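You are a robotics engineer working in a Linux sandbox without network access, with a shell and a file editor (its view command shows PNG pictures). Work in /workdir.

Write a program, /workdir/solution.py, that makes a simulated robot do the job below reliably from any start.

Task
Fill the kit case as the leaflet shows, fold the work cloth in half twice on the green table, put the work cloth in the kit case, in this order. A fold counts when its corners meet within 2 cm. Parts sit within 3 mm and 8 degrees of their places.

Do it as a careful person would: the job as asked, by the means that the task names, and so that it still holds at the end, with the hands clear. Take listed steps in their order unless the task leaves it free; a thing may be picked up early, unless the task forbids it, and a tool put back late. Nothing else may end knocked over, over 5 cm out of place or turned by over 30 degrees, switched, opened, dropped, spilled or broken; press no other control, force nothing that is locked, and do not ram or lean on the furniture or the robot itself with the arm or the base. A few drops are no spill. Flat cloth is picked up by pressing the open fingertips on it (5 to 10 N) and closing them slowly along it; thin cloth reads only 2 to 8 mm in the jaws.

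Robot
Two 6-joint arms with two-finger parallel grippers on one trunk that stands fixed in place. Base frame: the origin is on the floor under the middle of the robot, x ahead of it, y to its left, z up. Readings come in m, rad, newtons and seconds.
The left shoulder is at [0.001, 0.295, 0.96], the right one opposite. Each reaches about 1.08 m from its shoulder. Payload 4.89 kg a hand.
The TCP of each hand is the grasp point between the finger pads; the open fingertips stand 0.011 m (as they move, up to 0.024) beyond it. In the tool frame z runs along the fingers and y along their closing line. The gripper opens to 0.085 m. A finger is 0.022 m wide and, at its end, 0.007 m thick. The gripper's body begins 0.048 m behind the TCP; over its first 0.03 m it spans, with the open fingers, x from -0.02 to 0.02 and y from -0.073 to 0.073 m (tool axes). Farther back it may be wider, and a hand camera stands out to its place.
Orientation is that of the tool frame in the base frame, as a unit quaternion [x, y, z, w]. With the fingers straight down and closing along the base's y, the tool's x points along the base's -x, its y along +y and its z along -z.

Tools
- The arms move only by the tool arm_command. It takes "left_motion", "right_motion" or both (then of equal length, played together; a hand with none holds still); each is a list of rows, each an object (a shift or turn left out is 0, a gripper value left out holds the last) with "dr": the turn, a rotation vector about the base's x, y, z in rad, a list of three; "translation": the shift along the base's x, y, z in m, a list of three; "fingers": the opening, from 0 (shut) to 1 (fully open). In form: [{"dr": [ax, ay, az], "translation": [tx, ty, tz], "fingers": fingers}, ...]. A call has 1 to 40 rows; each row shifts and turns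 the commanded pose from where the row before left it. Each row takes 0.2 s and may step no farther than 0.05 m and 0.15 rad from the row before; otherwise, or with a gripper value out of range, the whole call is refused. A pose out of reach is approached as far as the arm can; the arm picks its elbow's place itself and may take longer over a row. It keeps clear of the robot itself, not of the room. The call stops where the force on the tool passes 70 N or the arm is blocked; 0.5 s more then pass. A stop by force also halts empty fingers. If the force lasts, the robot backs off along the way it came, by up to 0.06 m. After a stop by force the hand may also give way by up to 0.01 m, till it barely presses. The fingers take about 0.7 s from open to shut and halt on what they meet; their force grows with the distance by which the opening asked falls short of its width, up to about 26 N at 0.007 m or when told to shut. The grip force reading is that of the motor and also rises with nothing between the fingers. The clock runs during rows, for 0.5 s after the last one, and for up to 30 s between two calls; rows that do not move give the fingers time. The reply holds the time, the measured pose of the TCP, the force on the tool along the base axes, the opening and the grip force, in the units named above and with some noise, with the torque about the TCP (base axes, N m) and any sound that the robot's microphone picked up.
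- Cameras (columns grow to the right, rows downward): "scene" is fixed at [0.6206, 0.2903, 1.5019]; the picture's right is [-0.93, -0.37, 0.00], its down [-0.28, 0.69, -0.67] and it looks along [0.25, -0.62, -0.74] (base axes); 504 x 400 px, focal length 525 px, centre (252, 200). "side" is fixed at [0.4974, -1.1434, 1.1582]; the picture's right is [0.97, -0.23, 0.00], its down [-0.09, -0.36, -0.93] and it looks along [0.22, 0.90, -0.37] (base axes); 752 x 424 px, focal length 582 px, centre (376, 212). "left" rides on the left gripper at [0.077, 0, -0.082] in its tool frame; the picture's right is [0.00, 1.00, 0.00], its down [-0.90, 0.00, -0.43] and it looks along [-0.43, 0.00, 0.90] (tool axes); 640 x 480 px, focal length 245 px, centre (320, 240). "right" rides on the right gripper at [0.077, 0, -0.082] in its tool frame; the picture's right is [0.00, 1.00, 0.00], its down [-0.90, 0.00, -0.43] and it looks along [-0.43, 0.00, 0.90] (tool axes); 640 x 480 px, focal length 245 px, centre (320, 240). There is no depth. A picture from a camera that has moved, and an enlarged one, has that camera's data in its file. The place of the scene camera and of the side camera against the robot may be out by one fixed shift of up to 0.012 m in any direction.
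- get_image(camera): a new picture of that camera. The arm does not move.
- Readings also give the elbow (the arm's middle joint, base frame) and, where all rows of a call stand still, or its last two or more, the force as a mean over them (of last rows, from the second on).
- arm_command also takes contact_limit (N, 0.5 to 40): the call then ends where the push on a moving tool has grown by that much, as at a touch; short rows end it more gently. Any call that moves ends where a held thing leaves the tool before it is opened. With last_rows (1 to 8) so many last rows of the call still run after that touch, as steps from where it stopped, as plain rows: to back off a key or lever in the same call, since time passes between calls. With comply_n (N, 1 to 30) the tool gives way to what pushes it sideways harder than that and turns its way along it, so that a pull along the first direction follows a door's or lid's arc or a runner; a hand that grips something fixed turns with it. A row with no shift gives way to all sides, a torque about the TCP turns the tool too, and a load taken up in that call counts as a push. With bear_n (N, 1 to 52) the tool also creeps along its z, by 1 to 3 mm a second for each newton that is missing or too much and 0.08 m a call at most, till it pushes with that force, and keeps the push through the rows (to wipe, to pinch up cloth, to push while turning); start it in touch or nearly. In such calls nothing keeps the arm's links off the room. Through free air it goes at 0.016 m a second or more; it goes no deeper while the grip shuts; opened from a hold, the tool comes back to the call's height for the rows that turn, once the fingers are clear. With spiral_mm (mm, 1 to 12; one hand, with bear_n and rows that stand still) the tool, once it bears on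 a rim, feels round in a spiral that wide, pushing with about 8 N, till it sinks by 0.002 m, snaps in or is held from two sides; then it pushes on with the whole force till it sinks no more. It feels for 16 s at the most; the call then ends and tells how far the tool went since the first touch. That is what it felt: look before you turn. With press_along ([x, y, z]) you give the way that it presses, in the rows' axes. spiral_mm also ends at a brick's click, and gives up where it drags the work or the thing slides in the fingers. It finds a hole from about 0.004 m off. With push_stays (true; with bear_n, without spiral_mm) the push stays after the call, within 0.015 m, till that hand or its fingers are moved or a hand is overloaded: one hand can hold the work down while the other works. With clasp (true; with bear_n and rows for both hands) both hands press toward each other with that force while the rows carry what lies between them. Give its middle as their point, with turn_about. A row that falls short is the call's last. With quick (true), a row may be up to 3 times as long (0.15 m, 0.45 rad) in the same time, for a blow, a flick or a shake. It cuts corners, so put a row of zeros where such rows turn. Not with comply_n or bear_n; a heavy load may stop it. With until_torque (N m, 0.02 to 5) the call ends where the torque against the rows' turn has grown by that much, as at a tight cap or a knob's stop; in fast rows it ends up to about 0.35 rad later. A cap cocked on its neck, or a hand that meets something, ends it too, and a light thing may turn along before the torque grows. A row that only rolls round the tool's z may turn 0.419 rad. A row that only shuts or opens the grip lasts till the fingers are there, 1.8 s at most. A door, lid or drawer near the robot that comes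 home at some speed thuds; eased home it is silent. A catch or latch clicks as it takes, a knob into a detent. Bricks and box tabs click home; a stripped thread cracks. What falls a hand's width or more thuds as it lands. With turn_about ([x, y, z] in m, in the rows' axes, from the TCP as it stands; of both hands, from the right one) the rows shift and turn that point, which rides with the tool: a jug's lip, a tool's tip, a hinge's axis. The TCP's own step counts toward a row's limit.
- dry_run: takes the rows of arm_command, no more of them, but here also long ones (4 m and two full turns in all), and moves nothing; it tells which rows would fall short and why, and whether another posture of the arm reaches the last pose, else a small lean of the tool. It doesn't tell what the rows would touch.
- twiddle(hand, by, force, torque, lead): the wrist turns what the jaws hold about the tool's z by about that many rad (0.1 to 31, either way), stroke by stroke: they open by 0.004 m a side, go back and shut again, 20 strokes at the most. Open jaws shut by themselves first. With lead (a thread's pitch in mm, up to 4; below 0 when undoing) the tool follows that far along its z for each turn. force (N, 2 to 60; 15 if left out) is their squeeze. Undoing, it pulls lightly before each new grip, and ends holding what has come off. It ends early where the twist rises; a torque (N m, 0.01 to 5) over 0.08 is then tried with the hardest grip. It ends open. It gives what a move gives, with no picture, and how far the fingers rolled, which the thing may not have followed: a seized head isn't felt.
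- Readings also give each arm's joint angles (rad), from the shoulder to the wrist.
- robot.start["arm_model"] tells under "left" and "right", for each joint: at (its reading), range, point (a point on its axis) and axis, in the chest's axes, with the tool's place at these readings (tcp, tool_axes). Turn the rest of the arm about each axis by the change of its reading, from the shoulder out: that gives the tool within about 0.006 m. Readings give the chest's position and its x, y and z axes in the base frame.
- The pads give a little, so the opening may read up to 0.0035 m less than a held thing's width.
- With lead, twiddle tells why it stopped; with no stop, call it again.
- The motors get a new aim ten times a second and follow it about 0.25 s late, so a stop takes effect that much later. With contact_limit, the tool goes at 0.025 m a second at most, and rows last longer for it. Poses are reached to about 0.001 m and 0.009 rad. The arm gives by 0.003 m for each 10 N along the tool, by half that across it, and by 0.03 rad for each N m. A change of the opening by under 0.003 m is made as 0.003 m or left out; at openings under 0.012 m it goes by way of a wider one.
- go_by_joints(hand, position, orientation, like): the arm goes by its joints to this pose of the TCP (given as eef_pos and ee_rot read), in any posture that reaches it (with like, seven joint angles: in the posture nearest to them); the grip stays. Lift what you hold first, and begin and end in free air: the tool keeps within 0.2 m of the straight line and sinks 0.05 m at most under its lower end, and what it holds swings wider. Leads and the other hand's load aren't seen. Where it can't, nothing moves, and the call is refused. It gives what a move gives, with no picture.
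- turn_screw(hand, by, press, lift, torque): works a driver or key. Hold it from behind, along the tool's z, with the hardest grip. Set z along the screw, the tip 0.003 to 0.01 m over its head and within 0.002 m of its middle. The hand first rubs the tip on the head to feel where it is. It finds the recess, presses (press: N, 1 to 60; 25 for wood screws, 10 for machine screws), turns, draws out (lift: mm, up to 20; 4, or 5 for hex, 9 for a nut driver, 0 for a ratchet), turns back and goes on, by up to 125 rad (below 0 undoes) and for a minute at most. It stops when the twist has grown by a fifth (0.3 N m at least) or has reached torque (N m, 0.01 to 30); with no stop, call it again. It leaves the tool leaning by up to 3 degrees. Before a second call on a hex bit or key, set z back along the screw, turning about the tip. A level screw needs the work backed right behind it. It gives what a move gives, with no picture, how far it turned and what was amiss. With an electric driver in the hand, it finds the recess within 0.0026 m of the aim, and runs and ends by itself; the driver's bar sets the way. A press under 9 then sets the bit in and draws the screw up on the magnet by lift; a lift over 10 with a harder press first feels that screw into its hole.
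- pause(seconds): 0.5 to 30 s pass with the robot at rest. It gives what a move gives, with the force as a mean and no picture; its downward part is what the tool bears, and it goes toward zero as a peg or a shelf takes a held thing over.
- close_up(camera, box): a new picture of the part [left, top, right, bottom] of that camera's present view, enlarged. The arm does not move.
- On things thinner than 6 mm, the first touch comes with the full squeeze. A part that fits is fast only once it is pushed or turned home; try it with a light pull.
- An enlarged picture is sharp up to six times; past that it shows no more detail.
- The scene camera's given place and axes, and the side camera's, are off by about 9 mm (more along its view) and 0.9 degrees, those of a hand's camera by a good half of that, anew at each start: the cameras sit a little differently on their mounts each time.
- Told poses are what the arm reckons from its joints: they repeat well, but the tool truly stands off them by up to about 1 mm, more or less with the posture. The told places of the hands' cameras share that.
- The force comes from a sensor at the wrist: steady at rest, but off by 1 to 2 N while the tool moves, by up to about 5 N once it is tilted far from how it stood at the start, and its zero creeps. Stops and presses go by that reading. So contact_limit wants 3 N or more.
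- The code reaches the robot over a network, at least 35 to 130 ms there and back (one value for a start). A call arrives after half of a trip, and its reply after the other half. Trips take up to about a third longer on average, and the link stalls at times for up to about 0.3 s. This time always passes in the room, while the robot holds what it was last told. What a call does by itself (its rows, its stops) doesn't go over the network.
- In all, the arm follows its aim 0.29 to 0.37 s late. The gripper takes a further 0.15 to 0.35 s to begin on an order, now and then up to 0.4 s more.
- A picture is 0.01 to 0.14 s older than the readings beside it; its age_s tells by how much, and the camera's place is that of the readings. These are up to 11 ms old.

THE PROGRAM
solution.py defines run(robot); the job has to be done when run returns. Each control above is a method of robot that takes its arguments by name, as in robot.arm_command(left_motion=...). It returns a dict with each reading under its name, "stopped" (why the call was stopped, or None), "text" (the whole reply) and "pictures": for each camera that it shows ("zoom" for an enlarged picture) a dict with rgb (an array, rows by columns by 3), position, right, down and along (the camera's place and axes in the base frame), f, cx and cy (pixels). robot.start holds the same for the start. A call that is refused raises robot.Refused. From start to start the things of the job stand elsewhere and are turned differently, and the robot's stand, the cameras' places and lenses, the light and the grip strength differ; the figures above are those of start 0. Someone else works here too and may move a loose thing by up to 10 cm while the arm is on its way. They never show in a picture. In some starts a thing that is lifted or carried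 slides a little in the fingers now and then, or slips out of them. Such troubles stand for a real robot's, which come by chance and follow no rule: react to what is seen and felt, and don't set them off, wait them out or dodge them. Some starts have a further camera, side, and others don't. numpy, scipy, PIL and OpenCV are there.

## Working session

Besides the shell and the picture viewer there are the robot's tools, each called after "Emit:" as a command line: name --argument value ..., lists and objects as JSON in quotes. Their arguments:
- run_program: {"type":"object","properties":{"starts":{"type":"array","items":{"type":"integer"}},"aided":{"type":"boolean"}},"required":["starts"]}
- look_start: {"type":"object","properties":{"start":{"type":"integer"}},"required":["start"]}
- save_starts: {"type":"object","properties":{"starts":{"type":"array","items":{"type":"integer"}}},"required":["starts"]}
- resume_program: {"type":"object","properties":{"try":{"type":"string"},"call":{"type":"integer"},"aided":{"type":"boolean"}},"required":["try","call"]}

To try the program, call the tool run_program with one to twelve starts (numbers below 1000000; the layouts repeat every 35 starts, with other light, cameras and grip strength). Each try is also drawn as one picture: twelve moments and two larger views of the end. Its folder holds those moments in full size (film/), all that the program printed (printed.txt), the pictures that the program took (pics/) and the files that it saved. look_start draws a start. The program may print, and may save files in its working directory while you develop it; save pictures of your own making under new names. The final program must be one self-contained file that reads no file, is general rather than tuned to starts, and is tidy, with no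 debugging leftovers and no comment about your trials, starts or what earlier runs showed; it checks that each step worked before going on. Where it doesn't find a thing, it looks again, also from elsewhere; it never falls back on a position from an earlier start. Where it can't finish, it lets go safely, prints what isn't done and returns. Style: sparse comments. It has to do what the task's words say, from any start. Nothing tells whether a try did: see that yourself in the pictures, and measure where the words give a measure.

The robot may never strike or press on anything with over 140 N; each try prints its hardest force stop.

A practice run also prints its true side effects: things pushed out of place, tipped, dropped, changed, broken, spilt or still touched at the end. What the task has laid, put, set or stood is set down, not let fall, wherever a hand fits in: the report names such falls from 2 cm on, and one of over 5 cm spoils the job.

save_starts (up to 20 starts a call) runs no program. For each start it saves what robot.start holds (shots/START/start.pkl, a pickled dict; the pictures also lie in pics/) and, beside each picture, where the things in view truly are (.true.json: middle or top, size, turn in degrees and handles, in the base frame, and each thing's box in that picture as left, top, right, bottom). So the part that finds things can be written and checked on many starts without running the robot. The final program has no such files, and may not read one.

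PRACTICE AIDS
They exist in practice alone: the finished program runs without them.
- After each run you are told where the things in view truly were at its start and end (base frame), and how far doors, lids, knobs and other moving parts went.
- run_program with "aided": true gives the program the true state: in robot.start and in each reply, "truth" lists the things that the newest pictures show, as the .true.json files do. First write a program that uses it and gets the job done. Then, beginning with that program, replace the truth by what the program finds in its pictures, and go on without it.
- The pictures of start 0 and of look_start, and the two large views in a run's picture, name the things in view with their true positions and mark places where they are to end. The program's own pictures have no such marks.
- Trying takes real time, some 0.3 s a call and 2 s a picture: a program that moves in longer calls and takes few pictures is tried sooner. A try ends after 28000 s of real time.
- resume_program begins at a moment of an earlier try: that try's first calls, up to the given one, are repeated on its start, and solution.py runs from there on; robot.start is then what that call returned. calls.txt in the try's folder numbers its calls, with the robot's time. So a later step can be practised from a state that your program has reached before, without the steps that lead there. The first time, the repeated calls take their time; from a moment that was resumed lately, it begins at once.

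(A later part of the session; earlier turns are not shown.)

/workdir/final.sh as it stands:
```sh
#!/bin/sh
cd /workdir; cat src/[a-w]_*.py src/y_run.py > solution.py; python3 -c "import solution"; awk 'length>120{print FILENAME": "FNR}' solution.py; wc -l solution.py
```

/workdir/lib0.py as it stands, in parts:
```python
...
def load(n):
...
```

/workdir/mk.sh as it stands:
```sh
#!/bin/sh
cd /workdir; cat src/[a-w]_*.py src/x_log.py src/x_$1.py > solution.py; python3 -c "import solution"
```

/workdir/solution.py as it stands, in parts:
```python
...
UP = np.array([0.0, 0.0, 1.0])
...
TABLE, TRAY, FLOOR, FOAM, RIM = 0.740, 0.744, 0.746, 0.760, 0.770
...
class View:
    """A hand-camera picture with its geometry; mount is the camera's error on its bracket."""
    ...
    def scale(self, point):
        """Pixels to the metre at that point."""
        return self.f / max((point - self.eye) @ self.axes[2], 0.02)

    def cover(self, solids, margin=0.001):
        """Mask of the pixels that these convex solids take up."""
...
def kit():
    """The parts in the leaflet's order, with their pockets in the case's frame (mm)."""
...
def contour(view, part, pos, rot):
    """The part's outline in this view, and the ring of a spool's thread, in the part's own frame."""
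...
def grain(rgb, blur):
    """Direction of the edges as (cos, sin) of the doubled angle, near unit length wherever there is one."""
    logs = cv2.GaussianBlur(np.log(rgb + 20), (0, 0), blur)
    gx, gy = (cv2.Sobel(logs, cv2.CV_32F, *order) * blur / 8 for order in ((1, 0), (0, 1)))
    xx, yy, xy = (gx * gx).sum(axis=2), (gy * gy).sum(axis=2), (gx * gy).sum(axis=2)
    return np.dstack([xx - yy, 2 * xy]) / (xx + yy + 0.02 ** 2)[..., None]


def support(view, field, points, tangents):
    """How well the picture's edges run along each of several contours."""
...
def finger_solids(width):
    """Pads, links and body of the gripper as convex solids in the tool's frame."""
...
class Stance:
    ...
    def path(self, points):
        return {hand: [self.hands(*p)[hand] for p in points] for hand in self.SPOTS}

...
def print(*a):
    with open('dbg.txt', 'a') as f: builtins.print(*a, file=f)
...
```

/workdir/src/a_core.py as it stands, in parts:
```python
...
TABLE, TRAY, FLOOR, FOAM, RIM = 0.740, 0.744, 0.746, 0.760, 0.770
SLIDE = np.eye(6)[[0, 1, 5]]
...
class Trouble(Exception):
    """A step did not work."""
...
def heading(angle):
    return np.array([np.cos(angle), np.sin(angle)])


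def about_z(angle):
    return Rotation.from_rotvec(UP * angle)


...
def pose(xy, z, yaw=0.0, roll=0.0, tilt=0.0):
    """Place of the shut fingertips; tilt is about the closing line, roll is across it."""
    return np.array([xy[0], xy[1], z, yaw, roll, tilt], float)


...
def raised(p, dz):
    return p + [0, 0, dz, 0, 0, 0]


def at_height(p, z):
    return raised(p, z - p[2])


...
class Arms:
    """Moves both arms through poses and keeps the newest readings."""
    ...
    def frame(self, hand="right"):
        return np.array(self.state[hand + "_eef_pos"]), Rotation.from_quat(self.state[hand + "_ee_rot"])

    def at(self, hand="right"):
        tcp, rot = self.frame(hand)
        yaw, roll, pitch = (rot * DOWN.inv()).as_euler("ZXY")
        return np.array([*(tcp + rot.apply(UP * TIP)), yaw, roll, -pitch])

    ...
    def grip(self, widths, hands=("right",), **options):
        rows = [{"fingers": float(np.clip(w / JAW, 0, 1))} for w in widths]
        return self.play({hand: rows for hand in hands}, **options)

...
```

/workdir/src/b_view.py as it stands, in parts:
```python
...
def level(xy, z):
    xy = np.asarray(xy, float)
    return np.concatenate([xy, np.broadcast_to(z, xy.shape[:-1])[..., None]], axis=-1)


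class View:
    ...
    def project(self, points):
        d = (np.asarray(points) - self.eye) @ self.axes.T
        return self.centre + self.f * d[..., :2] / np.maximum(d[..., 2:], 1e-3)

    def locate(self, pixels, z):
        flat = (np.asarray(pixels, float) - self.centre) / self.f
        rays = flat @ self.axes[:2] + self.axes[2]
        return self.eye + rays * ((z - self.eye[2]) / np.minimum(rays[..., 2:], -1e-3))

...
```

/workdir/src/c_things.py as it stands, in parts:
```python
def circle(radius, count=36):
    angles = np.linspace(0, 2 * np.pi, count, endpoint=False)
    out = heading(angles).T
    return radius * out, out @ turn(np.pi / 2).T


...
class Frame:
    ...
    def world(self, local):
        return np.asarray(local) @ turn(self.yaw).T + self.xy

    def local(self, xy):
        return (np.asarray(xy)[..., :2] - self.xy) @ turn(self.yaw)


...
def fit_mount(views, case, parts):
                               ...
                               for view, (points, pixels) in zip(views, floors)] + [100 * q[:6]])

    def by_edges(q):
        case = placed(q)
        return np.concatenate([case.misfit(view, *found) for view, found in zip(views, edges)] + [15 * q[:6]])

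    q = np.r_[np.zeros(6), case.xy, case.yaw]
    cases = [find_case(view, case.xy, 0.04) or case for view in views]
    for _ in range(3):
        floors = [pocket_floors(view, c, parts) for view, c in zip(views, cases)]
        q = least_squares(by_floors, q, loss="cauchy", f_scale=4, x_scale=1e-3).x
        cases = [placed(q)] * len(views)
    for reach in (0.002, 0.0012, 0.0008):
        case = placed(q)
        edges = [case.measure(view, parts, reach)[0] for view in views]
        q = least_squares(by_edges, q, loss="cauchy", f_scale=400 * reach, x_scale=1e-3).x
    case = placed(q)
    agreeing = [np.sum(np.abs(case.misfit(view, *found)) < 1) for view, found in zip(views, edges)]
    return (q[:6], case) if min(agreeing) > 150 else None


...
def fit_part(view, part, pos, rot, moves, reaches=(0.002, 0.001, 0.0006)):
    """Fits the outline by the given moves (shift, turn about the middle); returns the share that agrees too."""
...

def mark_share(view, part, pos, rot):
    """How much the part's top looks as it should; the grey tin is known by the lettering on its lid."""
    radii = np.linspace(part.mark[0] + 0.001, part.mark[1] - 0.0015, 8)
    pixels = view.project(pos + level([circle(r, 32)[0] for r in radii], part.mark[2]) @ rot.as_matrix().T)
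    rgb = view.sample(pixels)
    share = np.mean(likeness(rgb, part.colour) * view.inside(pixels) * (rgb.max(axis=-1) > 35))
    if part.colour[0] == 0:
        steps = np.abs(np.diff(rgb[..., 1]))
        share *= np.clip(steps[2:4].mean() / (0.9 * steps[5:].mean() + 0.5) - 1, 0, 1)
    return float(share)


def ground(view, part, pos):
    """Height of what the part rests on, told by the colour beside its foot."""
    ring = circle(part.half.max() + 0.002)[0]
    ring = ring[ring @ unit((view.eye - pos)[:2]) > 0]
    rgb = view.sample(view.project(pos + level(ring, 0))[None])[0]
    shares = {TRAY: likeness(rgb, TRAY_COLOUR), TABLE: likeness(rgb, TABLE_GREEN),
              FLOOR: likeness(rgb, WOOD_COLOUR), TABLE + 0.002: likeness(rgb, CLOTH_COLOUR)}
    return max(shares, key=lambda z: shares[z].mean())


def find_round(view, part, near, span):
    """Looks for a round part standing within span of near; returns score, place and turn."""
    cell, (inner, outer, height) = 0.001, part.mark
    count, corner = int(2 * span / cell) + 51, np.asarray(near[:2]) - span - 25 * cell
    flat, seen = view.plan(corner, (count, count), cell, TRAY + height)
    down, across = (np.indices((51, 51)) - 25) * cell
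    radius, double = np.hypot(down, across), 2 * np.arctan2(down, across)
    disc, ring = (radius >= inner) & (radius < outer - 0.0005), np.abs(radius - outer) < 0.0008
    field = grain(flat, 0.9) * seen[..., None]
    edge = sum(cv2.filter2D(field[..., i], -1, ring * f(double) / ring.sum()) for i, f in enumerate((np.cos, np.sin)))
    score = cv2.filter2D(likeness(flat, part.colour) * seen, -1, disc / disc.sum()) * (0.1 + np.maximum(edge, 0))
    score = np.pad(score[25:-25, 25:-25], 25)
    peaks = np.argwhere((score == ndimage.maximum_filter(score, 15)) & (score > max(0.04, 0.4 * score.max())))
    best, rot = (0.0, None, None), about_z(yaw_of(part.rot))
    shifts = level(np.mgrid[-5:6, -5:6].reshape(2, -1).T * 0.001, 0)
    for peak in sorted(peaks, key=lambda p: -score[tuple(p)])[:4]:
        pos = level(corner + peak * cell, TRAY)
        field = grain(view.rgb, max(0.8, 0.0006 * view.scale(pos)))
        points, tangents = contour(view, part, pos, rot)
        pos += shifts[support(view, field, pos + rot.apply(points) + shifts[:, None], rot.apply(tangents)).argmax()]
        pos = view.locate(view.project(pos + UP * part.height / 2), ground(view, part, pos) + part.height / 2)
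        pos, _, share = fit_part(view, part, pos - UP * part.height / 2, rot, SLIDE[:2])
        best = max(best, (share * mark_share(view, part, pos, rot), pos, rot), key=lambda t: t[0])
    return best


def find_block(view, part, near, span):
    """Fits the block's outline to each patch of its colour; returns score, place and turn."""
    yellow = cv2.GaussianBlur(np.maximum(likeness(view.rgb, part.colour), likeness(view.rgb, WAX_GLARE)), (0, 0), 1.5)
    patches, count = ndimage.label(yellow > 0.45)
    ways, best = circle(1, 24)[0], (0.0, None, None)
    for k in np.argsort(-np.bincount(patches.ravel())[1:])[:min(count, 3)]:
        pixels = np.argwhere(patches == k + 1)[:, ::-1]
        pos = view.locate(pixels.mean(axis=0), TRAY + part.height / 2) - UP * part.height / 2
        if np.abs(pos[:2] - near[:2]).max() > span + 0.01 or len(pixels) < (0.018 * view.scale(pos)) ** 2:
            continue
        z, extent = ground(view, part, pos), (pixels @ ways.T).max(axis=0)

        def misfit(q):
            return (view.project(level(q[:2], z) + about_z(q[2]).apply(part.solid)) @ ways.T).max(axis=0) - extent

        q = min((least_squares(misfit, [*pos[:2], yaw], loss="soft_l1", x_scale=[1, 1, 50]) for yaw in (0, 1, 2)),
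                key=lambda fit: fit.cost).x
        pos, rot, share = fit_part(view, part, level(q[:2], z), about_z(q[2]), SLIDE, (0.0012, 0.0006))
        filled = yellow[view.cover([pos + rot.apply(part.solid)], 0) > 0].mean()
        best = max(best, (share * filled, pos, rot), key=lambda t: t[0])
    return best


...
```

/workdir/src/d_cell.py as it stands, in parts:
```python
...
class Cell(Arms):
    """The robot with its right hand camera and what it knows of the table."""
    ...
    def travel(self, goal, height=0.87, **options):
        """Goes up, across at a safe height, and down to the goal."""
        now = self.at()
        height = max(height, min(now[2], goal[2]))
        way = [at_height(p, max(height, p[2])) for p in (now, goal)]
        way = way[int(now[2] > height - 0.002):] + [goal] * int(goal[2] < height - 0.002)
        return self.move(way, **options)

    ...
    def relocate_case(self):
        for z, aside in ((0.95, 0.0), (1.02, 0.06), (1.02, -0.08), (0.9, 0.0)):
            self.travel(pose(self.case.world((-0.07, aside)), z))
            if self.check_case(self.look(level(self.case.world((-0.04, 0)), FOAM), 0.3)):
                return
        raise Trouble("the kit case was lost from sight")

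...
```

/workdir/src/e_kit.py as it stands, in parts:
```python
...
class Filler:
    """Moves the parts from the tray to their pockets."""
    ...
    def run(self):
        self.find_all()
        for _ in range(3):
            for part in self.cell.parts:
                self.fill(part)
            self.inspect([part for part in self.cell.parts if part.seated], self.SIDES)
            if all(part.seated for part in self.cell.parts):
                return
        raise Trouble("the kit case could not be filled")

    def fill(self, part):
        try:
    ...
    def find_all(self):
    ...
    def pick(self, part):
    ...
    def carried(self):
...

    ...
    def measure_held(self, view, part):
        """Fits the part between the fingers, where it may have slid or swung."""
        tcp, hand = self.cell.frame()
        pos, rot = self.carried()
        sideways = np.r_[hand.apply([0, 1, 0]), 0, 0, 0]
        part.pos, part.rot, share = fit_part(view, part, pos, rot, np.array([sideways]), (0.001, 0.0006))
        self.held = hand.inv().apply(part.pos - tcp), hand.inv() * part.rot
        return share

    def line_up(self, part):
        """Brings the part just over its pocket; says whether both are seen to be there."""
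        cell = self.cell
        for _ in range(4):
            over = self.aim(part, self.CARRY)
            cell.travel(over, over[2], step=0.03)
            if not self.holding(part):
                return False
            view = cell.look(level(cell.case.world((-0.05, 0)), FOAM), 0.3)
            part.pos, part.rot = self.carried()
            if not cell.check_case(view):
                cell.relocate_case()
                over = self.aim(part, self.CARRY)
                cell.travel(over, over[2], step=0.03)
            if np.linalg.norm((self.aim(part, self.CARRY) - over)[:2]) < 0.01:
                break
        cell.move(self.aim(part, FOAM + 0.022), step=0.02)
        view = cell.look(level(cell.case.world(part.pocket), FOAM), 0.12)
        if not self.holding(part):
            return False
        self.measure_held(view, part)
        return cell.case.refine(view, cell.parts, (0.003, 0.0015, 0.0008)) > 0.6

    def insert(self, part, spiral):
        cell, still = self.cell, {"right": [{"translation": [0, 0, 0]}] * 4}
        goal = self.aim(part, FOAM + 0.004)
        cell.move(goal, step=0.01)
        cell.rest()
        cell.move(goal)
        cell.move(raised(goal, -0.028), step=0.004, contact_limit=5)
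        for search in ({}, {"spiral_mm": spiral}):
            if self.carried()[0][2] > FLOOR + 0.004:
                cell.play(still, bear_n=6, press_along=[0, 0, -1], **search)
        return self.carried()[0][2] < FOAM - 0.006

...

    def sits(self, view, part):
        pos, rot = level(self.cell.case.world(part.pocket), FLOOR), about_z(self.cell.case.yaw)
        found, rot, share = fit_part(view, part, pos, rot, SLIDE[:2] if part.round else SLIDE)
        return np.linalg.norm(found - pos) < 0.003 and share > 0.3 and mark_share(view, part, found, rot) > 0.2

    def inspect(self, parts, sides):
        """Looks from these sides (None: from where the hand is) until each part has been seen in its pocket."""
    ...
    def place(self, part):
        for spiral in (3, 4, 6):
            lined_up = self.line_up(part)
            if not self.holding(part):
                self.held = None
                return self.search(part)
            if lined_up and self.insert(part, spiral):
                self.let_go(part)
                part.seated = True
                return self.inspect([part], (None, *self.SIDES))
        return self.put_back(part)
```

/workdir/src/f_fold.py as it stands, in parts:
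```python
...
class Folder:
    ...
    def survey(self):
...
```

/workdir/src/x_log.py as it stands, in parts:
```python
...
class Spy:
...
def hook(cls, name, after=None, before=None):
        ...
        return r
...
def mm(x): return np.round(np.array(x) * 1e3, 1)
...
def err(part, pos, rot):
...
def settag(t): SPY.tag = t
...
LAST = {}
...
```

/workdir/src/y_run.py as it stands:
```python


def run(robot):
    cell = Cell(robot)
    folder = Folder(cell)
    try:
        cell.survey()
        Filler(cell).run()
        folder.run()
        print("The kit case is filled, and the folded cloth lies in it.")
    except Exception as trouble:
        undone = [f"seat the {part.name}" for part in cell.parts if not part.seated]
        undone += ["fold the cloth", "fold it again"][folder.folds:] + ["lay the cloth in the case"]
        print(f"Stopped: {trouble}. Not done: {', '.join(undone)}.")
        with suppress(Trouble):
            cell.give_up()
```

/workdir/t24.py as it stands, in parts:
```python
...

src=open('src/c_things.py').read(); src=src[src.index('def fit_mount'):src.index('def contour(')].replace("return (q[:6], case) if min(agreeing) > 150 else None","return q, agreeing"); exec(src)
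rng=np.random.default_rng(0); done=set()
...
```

```bash
cd /workdir && grep -n -A28 "^clasp tin" runs/054_start57/dbg.txt | head -60 | cut -c1-220; for r in 053_start30 055_start66 063_start215; do grep -A10 "^wax block" runs/$r/dbg.txt | cut -c1-200| head -11; done;  for r in 055_start71 067_start233; do grep -A10 "^clasp tin" runs/$r/dbg.txt | cut -c1-200| head -11; done
```

```text
58:clasp tin [136]
59-   spot 0.03 True [ 1.1 -0.9  0. ] tilt 0
60-   confirm True [ 1. -1.  0.] tilt 0 share 0.82
61-  pick True w 42.1 [ 0.3 -0.  37.7] [84.  0.  0.] 90
62-   [145] stop: stopped in row 5 (right hand): the held thing left the tool; the commanded pose is now the measured one [ 0.1 -0.5 -0.5] 
63-   spot 0.13 True [ 0.4 -1.   0. ] tilt 0
64-  place False
65:clasp tin [150]
66-   spot 0.03 True [ 0.9 -1.2  0. ] tilt 0
67-   confirm True [ 1.  -1.1  0. ] tilt 0 share 0.86
68-  pick True w 42.1 [-0.3  0.  38.4] [87.  0.  0.] 90
69-   case True [0.  0.1] -0.16
70-   held 0.31 [ 1.1 -1.1  0.5] tilt 0 w 42.1
71-   [168] stop: touch [-1.3 -0.6  0.8] 
72-   seat True [ 0.7 -0.   0. ] [-1.3 -0.6  0.8] calls 4
73-   case True [-2.  0.] 0.26
74-   sits True [ 0.5 -0.3  0. ] 0.61 [ 0.2 -0.8  0. ] tilt 0
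75-  place True
76-glue stick [172]
77-   spot 0.03 True [ 0.3 -1.2  0. ] tilt 0
78-   confirm True [-0.3 -1.6  0. ] tilt 0 share 0.71
79-  pick True w 16.1 [ 7.5  0.  48.4] [39.  0. 15.] 45
80-   case True [-0.2  0.3] 0.12
81-   held 0.35 [-0.5 -2.2  0.1] tilt 0 w 16.1
82-   [190] stop: touch [-1.3 -0.3  0.5] 
83-   [192] stop: stopped in row 4 (right hand): it sank and bears again, or is held from two sides; the commanded pose is now the measured one [ 0.1 -0.3  0.8] ['the right tool went since the first touch: [-0.0002, 0.00
84-   seat True [-0.1 -0.1 -0.1] [ 0.1 -0.3  0.8] calls 6
85-   case True [1.1 1.4] -0.32
86-   sits True [-0.8 -1.   0. ] 0.57 [ 0.7 -1.1  0. ] tilt 0
87-  place True
88-needle case [196]
89-   spot 0.03 True [ 0.7 -1.3  0. ] tilt 0
90-   confirm True [ 0.5 -1.6  0. ] tilt 0 share 0.82
91-  pick True w 15.6 [ 4.5  0.  48.1] [54.  0.  9.] 60
92-   case True [0.2 0.5] 0.1
93-   held 0.5 [ 1.  -1.2  0.2] tilt 1 w 15.6
wax block [116]
   spot 0.03 True [-0.8 -0.6  0. ] tilt 0
   confirm False [-88.7  27.6   0. ] tilt 0 share 0.11
  pick False w 37.5
wax block [124]
   spot 0.03 False [-88.7  27.6   0. ] tilt 0
   spot 0.13 True [-0.8 -1.   0. ] tilt 0
   spot 0.03 True [-0.6 -0.5  0. ] tilt 0
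   confirm True [-0.1 -0.3  0. ] tilt 0 share 0.94
  pick True w 24.0 [-0.   0.  41.7] [-1.  0.  0.] -90
   case True [ 0.5 -0.3] 0.05
wax block [112]
   spot 0.03 True [-1.2 -0.3  0. ] tilt 0
   confirm True [-0.8 -0.4  0. ] tilt 0 share 0.94
  pick True w 23.9 [-0.5 -0.  42. ] [-3.  0.  0.] -90
   case True [-0.1  0.3] 0.01
   held 0.11 [0.1 0.6 2.9] tilt 2 w 23.9
   [130] stop: touch [0.5 0.6 0.8] 
   seat True [0.7 0.3 3.2] [0.5 0.6 0.8] calls 4
   case True [-0.1 -0.1] -0.15
   sits True [-0.3 -0.3  0. ] 0.76 [-0.9  0.4  0. ] tilt 0
  place True
wax block [117]
   spot 0.03 True [1.1 0.5 0. ] tilt 0
   confirm True [1.2 0.4 0. ] tilt 0 share 1.0
  pick True w 24.0 [-0.1  0.  42.3] [-1.  0.  0.] -90
   case True [-0.3  0.4] 0.12
   held 0.12 [ 0.5 -0.7  3.2] tilt 1 w 24.0
   [135] stop: touch [-0.1  0.1  1.9] 
   seat True [-0.3  0.1  3.8] [-0.1  0.1  1.9] calls 4
   case True [0.2 0.1] -0.2
   sits True [0.6 0.8 0. ] 0.79 [ 0.6 -0.5  0. ] tilt 0
  place True
clasp tin [136]
   spot 0.03 True [-0.7 -1.5  0. ] tilt 0
   confirm True [-0.5 -1.5  0. ] tilt 0 share 0.79
  pick True w 42.0 [-0.1  0.  38.2] [95.  0.  0.] 90
   case True [-0.4 -0. ] 0.08
   held 0.25 [-1.  -0.7  5.3] tilt 0 w 42.0
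   [154] stop: touch [-0.5 -0.4  0.9] 
   [156] stop: None [-0.9 -3.1  6.7] ['the right tool went since the first touch: [-0.0002, 0.0031, 0.0]']
   seat True [-0.3  2.8  5.1] [-0.9 -3.1  6.7] calls 6
   case True [-1.4  2. ] -0.49
   sits True [0.2 1.2 0. ] 0.67 [-1.4 -1.3  0. ] tilt 0
clasp tin [138]
   spot 0.03 True [1.  1.6 0. ] tilt 0
   confirm True [0.8 1.4 0. ] tilt 0 share 0.88
  pick True w 41.9 [ 0.3  0.  37.3] [91.  0.  0.] 90
   case True [0.2 0. ] 0.05
   held 0.25 [0.1 1.3 5.9] tilt 2 w 41.9
   [156] stop: touch [ 0.1 -0.5  1.1] 
   [158] stop: None [-1.7 -2.7  5.7] ['the right tool went since the first touch: [-0.0008, 0.0032, -0.0002]']
   seat True [-0.8  3.3  6.2] [-1.7 -2.7  5.7] calls 6
   case True [-2.2  2.3] -0.76
   sits True [0.9 1.1 0. ] 0.71 [0.  0.5 0. ] tilt 0
```

```bash
cd /workdir && ls -t t*.py | head -12; cat t45.py | head -50; grep -l "measure_held\|held" t*.py; grep -n "lying\|upright" old/*.py | head; ls old; ls -d runs/* | sed 's/_start.*//' | uniq -c | tr '\n' ' '
```

```text
t45.py
t44.py
t43.py
t42.py
t41.py
t40.py
t39.py
t38.py
t37.py
t36.py
t35.py
t34.py
import pickle,sys,numpy as np,glob
from scipy.spatial.transform import Rotation as R
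NAMES=['mint kit spool','rose kit spool','blue bead tube','amber bead tube','wax block','clasp tin','glue stick','needle case']
for d in sorted(sum([glob.glob(f'runs/{r}_*') for r in sys.argv[1:]],[])):
    L=pickle.load(open(d+'/log.pkl','rb'))['log']
    for n in NAMES:
        if n not in L[-1]['T']: continue
        e=(L[-1]['T'][n]['yaw']-L[-1]['T']['kit case']['yaw']+180)%360-180
        if abs(e)>5:
            key=n.split()[0]; out=[]; last=None
            for l in L:
                if n not in l['T']: continue
                y=l['T'][n]['yaw']; h=np.degrees((R.from_quat(l['state']['right_ee_rot'])*R.from_quat([0,1,0,0]).inv()).as_euler('ZXY')[0])
                if key in l['tag'] or (last is not None and abs(y-last)>2): out.append(f"{l['n']}:{l['tag'][:4]} {y:.0f}/{h:.0f}")
                last=y
            print(d[5:],key,round(e),'|',' '.join(out))
t10.py
t11.py
t27.py
t28.py
old/solution_058.py:324:    def upright(self):
old/solution_058.py:963:        """The hand's pose that holds the part upright with its foot at z over its pocket."""
old/solution_069.py:960:        """The hand's pose that holds the part upright with its foot at z over its pocket."""
old/solution_070.py:959:        """The hand's pose that holds the part upright with its foot at z over its pocket."""
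e1.py
e10.py
e11.py
e12.py
e13.py
e14.py
e15.py
e16.py
e17.py
e18.py
e2.py
e3.py
e4.py
e5.py
e6.py
e7.py
e8.py
e9.py
solution_058.py
solution_069.py
solution_070.py
src_053
src_ctx4
      1 runs/003       1 runs/004       4 runs/005       4 runs/006       2 runs/007       3 runs/008       1 runs/009       1 runs/010       1 runs/011       1 runs/012       2 runs/013       4 runs/014       1 runs/015       1 runs/016       1 runs/017       1 runs/018       1 runs/019       1 runs/020       1 runs/021       1 runs/022       1 runs/023       1 runs/024       1 runs/025      10 runs/026       1 runs/027       9 runs/028       1 runs/029       1 runs/030       1 runs/031       6 runs/032       1 runs/033       1 runs/034       8 runs/035       1 runs/036       1 runs/037       1 runs/038       6 runs/039       3 runs/040       3 runs/041       3 runs/042       3 runs/043       2 runs/044       7 runs/045       2 runs/046       1 runs/047       1 runs/048       1 runs/049       1 runs/050       1 runs/051       8 runs/052       4 runs/053      12 runs/054      10 runs/055       1 runs/056       3 runs/057      10 runs/058      12 runs/059       4 runs/060       3 runs/061       3 runs/062      12 runs/063      12 runs/064      12 runs/065       1 runs/066      12 runs/067       1 runs/068      12 runs/069      12 runs/070      12 runs/071       1 runs/072       1 runs/073 
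```

```bash
cd /workdir && ./final.sh && cat > t46.py <<'E'
import pickle,glob,sys,numpy as np,os
from solution import *
NAMES = dict(zip([p.name for p in kit()], ['mint kit spool','rose kit spool','blue bead tube','amber bead tube','wax block','clasp tin','glue stick','needle case']))
out=[]
for d in sorted(sum([glob.glob(f'runs/{r}_*') for r in ('053','054','055','063','067','072')],[])):
    if not os.path.exists(d+'/log.pkl'): continue
    x=pickle.load(open(d+'/log.pkl','rb'))
    for l in x['log']:
        if not l['tag'].startswith('place') or not l['held']: continue
        name=l['tag'][6:]; st=l['state']; tcp=np.array(st['right_eef_pos']); hand=Rotation.from_quat(st['right_ee_rot'])
        pos=tcp+hand.apply(l['held'][0])
        if abs(pos[2]-FOAM-0.022)>0.004 or NAMES[name] not in l['T']: continue
        out.append(dict(run=d[5:],name=name,pic=l['pic'],mount=x['mount'],gain=x['gain'],tcp=tcp,hand=hand,held=l['held'],width=st['right_width'],truth=l['T'][NAMES[name]]))
pickle.dump(out,open('held.pkl','wb')); print(len(out))
E
python3 t46.py
cat > t47.py <<'E'
import pickle,sys,numpy as np
from solution import *
np.set_printoptions(suppress=True,linewidth=200,precision=2)
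P={p.name:p for p in kit()}; R={}
for e in pickle.load(open('held.pkl','rb')):
    part=P[e['name']]; tcp,hand=e['tcp'],e['hand']
    view=View(e['pic'],e['mount'],e['gain']); view.hidden=view.cover([tcp+hand.apply(s) for s in finger_solids(e['width'])],0.0005)
    pos,rot=tcp+hand.apply(e['held'][0]),hand*e['held'][1]
    true=e['truth']['centre'][2]-part.height/2-pos[2]
    field=grain(view.rgb,max(0.8,0.0006*view.scale(pos)))
    dz=np.arange(-16,6)*0.001; s=[]
    for z in dz:
        pts,tan=contour(view,part,pos+UP*z,rot)
        s.append(max(support(view,field,pos+UP*z+rot.apply(pts)+np.array([hand.apply([0,y,0]) for y in (-0.0005,0,0.0005)])[:,None],rot.apply(tan))))
    s=np.array(s); k=s.argmax()
    R.setdefault(e['name'],[]).append((true*1e3,dz[k]*1e3,s[k],s[15:18].max(),e['run']))
for n,r in R.items():
    a=np.array([x[:4] for x in r]); err=a[:,1]-a[:,0]
    print(n,len(r),'err med %.1f'%np.median(err),'|err|>2.5:',(abs(err)>2.5).sum(),'peak med %.2f'%np.median(a[:,2]))
    for x in r:
        if abs(x[0])>2.5 or abs(x[1]-x[0])>2.5: print('     ',np.array(x[:4]),x[4])
E
python3 t47.py
```

```text
1423 solution.py
408
mint spool 51 err med -0.5 |err|>2.5: 0 peak med 0.64
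      [3.2  2.   0.62 0.53] 054_start48
      [4.   3.   0.57 0.39] 054_start52
      [3.9  3.   0.63 0.36] 055_start67
rose spool 51 err med -0.5 |err|>2.5: 0 peak med 0.63
      [2.7  3.   0.57 0.47] 054_start52
blue bead tube 51 err med -0.3 |err|>2.5: 0 peak med 0.47
amber bead tube 51 err med -0.1 |err|>2.5: 0 peak med 0.56
wax block 51 err med 0.2 |err|>2.5: 13 peak med 0.57
      [ -1.8  -10.     0.53   0.5 ] 053_start20
      [-4.8  -4.    0.69  0.4 ] 053_start30
      [-0.4  -4.    0.61  0.5 ] 054_start48
      [-2.9  -2.    0.58  0.55] 055_start66
      [-0.1   3.    0.57  0.45] 055_start67
      [-0.4   3.    0.69  0.63] 055_start69
      [0.3  3.   0.6  0.48] 055_start85
      [ -0.2  -11.     0.53   0.46] 055_start89
      [-3.2  -6.    0.67  0.3 ] 063_start215
      [ -0.1  -10.     0.52   0.44] 063_start217
      [0.4  4.   0.58 0.43] 063_start219
      [ 0.1  -3.    0.56  0.51] 063_start221
      [-0.   -3.    0.6   0.57] 063_start229
      [0.4  3.   0.52 0.45] 067_start231
      [-0.1   3.    0.56  0.45] 067_start237
clasp tin 51 err med -0.1 |err|>2.5: 0 peak med 0.63
      [-5.3  -6.    0.71  0.22] 055_start71
      [-5.9  -5.    0.67  0.29] 067_start233
glue stick 51 err med -0.1 |err|>2.5: 9 peak med 0.56
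      [0.4  3.   0.49 0.46] 053_start7
      [ 0.09 -4.    0.43  0.41] 054_start56
      [-0.2   4.    0.5   0.49] 055_start63
      [-0.19 -4.    0.6   0.6 ] 055_start69
      [ 0.21 -5.    0.49  0.48] 055_start72
      [ 0.4  -5.    0.52  0.51] 055_start85
      [ 0.65 -3.    0.64  0.63] 063_start222
      [ 0.28 -4.    0.59  0.58] 067_start228
      [-0.09 -4.    0.55  0.54] 067_start232
needle case 51 err med -0.0 |err|>2.5: 0 peak med 0.59
```

```bash
cd /workdir && cp -r src old/src_071 && python3 - <<'E'
import re
def sub(f,a,b):
    s=open(f).read(); assert s.count(a)==1,(f,a,s.count(a)); open(f,'w').write(s.replace(a,b))
f='src/c_things.py'
sub(f,'''def ground(view, part, pos):
    """Height of what the part rests on, told by the colour beside its foot."""''','''def grounds(view, part, pos):
    """Heights of what the part may rest on, told by the colour beside its foot."""''')
sub(f,'''    return max(shares, key=lambda z: shares[z].mean())
''','''    return [max(shares, key=lambda z: shares[z].mean())] + [FOAM] * int(np.median(rgb[:, 1]) < 90)
''')
sub(f,'''        pos = view.locate(view.project(pos + UP * part.height / 2), ground(view, part, pos) + part.height / 2)
        pos, _, share = fit_part(view, part, pos - UP * part.height / 2, rot, SLIDE[:2])
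        best = max(best, (share * mark_share(view, part, pos, rot), pos, rot), key=lambda t: t[0])
''','''        for z in grounds(view, part, pos):
            foot = level(view.locate(view.project(pos + UP * part.height / 2), z + part.height / 2)[:2], z)
            foot, _, share = fit_part(view, part, foot, rot, SLIDE[:2])
            best = max(best, (share * mark_share(view, part, foot, rot), foot, rot), key=lambda t: t[0])
''')
sub(f,'''        z, extent = ground(view, part, pos), (pixels @ ways.T).max(axis=0)

        def misfit(q):
            return (view.project(level(q[:2], z) + about_z(q[2]).apply(part.solid)) @ ways.T).max(axis=0) - extent

        q = min((least_squares(misfit, [*pos[:2], yaw], loss="soft_l1", x_scale=[1, 1, 50]) for yaw in (0, 1, 2)),
                key=lambda fit: fit.cost).x
        pos, rot, share = fit_part(view, part, level(q[:2], z), about_z(q[2]), SLIDE, (0.0012, 0.0006))
        filled = yellow[view.cover([pos + rot.apply(part.solid)], 0) > 0].mean()
        best = max(best, (share * filled, pos, rot), key=lambda t: t[0])
''','''        extent = (pixels @ ways.T).max(axis=0)
        for z in grounds(view, part, pos):
            fits = [least_squares(misfit, [*pos[:2], yaw], loss="soft_l1", x_scale=[1, 1, 50], args=(z, extent))
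                    for yaw in (0, 1, 2)]
            q = min(fits, key=lambda fit: fit.cost).x
            foot, rot, share = fit_part(view, part, level(q[:2], z), about_z(q[2]), SLIDE, (0.0012, 0.0006))
            filled = yellow[view.cover([foot + rot.apply(part.solid)], 0) > 0].mean()
            best = max(best, (share * filled, foot, rot), key=lambda t: t[0])
''')
sub(f,'''    ways, best = circle(1, 24)[0], (0.0, None, None)
''','''    ways, best = circle(1, 24)[0], (0.0, None, None)

    def misfit(q, z, extent):
        return (view.project(level(q[:2], z) + about_z(q[2]).apply(part.solid)) @ ways.T).max(axis=0) - extent

''')
sub(f,'''def mark_share(''','''def slide_of(view, part, pos, rot, sideways):
    """How far up or down from pos the held part clearly shows."""
    field, slides, scores = grain(view.rgb, max(0.8, 0.0006 * view.scale(pos))), np.arange(-18, 6) * 0.001, []
    for slide in slides:
        points, tangents = contour(view, part, pos + UP * slide, rot)
        feet = pos + UP * slide + np.outer([-0.0005, 0, 0.0005], sideways)
        scores.append(support(view, field, feet[:, None] + rot.apply(points), rot.apply(tangents)).max())
    unmoved = np.max(scores, where=np.abs(slides) < 0.0015, initial=0)
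    return slides[np.argmax(scores)] if max(scores) > unmoved + 0.18 else 0.0


def mark_share(''')
f='src/e_kit.py'
sub(f,'''        for _ in range(3):
            for part in self.cell.parts:
                self.fill(part)
            self.inspect([part for part in self.cell.parts if part.seated], self.SIDES)
            if all(part.seated for part in self.cell.parts):
                return
        raise Trouble("the kit case could not be filled")
''','''        for part in self.cell.parts:
            self.fill(part)
        self.inspect([part for part in self.cell.parts if part.seated], self.SIDES)
        for part in self.cell.parts * 2:
            self.fill(part)
        if not all(part.seated for part in self.cell.parts):
            raise Trouble("the kit case could not be filled")
''')
sub(f,'''            for _ in range(3):
                if not part.seated and self.pick(part):
                    self.place(part)
''','''            for _ in range(4):
                if not part.seated and np.linalg.norm(self.cell.case.local(part.pos) - part.pocket) < 0.015:
                    self.press_home(part)
                if not part.seated and self.pick(part):
                    self.place(part)
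''')
sub(f,'''        """Fits the part between the fingers, where it may have slid or swung."""
        tcp, hand = self.cell.frame()
        pos, rot = self.carried()
        sideways = np.r_[hand.apply([0, 1, 0]), 0, 0, 0]
        part.pos, part.rot, share = fit_part(view, part, pos, rot, np.array([sideways]), (0.001, 0.0006))
''','''        """Fits the part between the fingers, where it may have slid."""
        tcp, hand = self.cell.frame()
        pos, rot = self.carried()
        sideways = hand.apply([0, 1, 0])
        pos += UP * slide_of(view, part, pos, rot, sideways)
        part.pos, part.rot, share = fit_part(view, part, pos, rot, np.array([[*sideways, 0, 0, 0]]), (0.001, 0.0006))
''')
sub(f,'''        for search in ({}, {"spiral_mm": spiral}):
            if self.carried()[0][2] > FLOOR + 0.004:
''','''        for height, search in ((FLOOR + 0.004, {}), (FOAM - 0.006, {"spiral_mm": spiral})):
            if self.carried()[0][2] > height:
''')
sub(f,'''    def sits(self''','''    def press_home(self, part):
        """Presses the shut fingers on a part at its pocket; the height of its top tells whether it is in."""
        cell = self.cell
        cell.relocate_case()
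        top = pose(cell.case.world(part.pocket), FLOOR + part.height, cell.case.yaw)
        cell.travel(raised(top, 0.03), jaws=0)
        touched = cell.move(raised(top, -0.007), step=0.004, contact_limit=6)
        part.seated = bool(touched) and abs(cell.at()[2] - top[2]) < 0.002
        cell.move(at_height(top, 0.86))
        if part.seated:
            part.pos, part.rot = level(top[:2], FLOOR), about_z(cell.case.yaw)

    def sits(self''')
sub(f,'''                part.seated = True
                return self.inspect([part], (None, *self.SIDES))
''','''                part.seated = part.pos[2] < FLOOR + 0.004
                return self.inspect([part] * int(part.seated), (None, *self.SIDES))
''')
E
grep -n "ground(" src/*.py
cat >> src/x_log.py <<'E'
hook(Filler, 'press_home', lambda s, r, p: print('  press', p.seated, 'dz', mm(LAST.get('pz', 0) - FLOOR - p.height), *err(p, level(s.cell.case.world(p.pocket), FLOOR), Rotation.identity())), lambda s, p: settag('press ' + p.name))
_move = Arms.move
def move(s, *a, **k):
    r = _move(s, *a, **k)
    if k.get('contact_limit'): LAST['pz'] = s.at()[2]
    return r
Arms.move = move
_slide = slide_of
def slide_of(*a):
    r = _slide(*a)
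    if r: print('   SLIDE', mm(r))
    return r
hook(Filler, 'search', lambda s, r, p: print('   search', mm(s.cell.case.local(p.pos) - p.pocket), 'z', mm(p.pos[2] - FLOOR), *err(p, p.pos, p.rot)))
E
cat > src/x_slip.py <<'E'
def run(robot):
    global SPY
    SPY = Spy(robot); cell = Cell(SPY); f = SPY.filler = Filler(cell); SPY.cell = cell
    seed = int(robot.start['right_eef_pos'][0] * 1e4); rng = np.random.default_rng(seed)
    todo = {}
    def after_pick(s, r, p):
        if r and todo.get(p.name, ('',))[0] == 'slide':
            d = todo.pop(p.name)[1]; w = 2 * p.half[0]; print('INJECT slide', d)
            cell.grip([w + 0.004]); cell.move(raised(cell.at(), d), step=0.005); cell.grip([w + 0.003, w - 0.008, w - 0.008])
    hook(Filler, 'pick', after_pick)
    old = Filler.line_up
    def line_up(s, p):
        r = old(s, p)
        if r and todo.get(p.name, ('',))[0] == 'drop':
            _, off, dz = todo.pop(p.name); print('INJECT drop', mm(off), dz)
            cell.move(cell.at() + [*off, dz, 0, 0, 0]); cell.grip([2 * p.half[0] + 0.006] * 2)
            cell.move(at_height(cell.at(), 0.87)); cell.grip([0.005] * 3); SPY.get_image(camera='right')
            print('   landed', *err(p, level(cell.case.world(p.pocket), FLOOR), Rotation.identity()))
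            return False
        return r
    Filler.line_up = line_up
    try:
        cell.survey(); f.find_all()
        for k in (4, 5, 0):
            p = cell.parts[k]
            todo[p.name] = ('slide', rng.uniform(0.006, 0.011)) if rng.random() < 0.3 else ('drop', rng.choice([0, 0.0015, 0.003, 0.006]) * heading(rng.uniform(0, 6.28)), rng.choice([-0.008, 0.0, 0.03]))
            f.fill(p); SPY.get_image(camera='right')
            builtins.print(p.name, p.seated, *err(p, level(cell.case.world(p.pocket), FLOOR), Rotation.identity()), end='; ')
    except Trouble as e:
        print('TROUBLE', e); builtins.print('TROUBLE', e)
    finally:
        pickle.dump(dict(log=SPY.log, mount=cell.mount, gain=cell.gain), open('log.pkl', 'wb'))
E
./mk.sh slip
```

```text
(no output)
```

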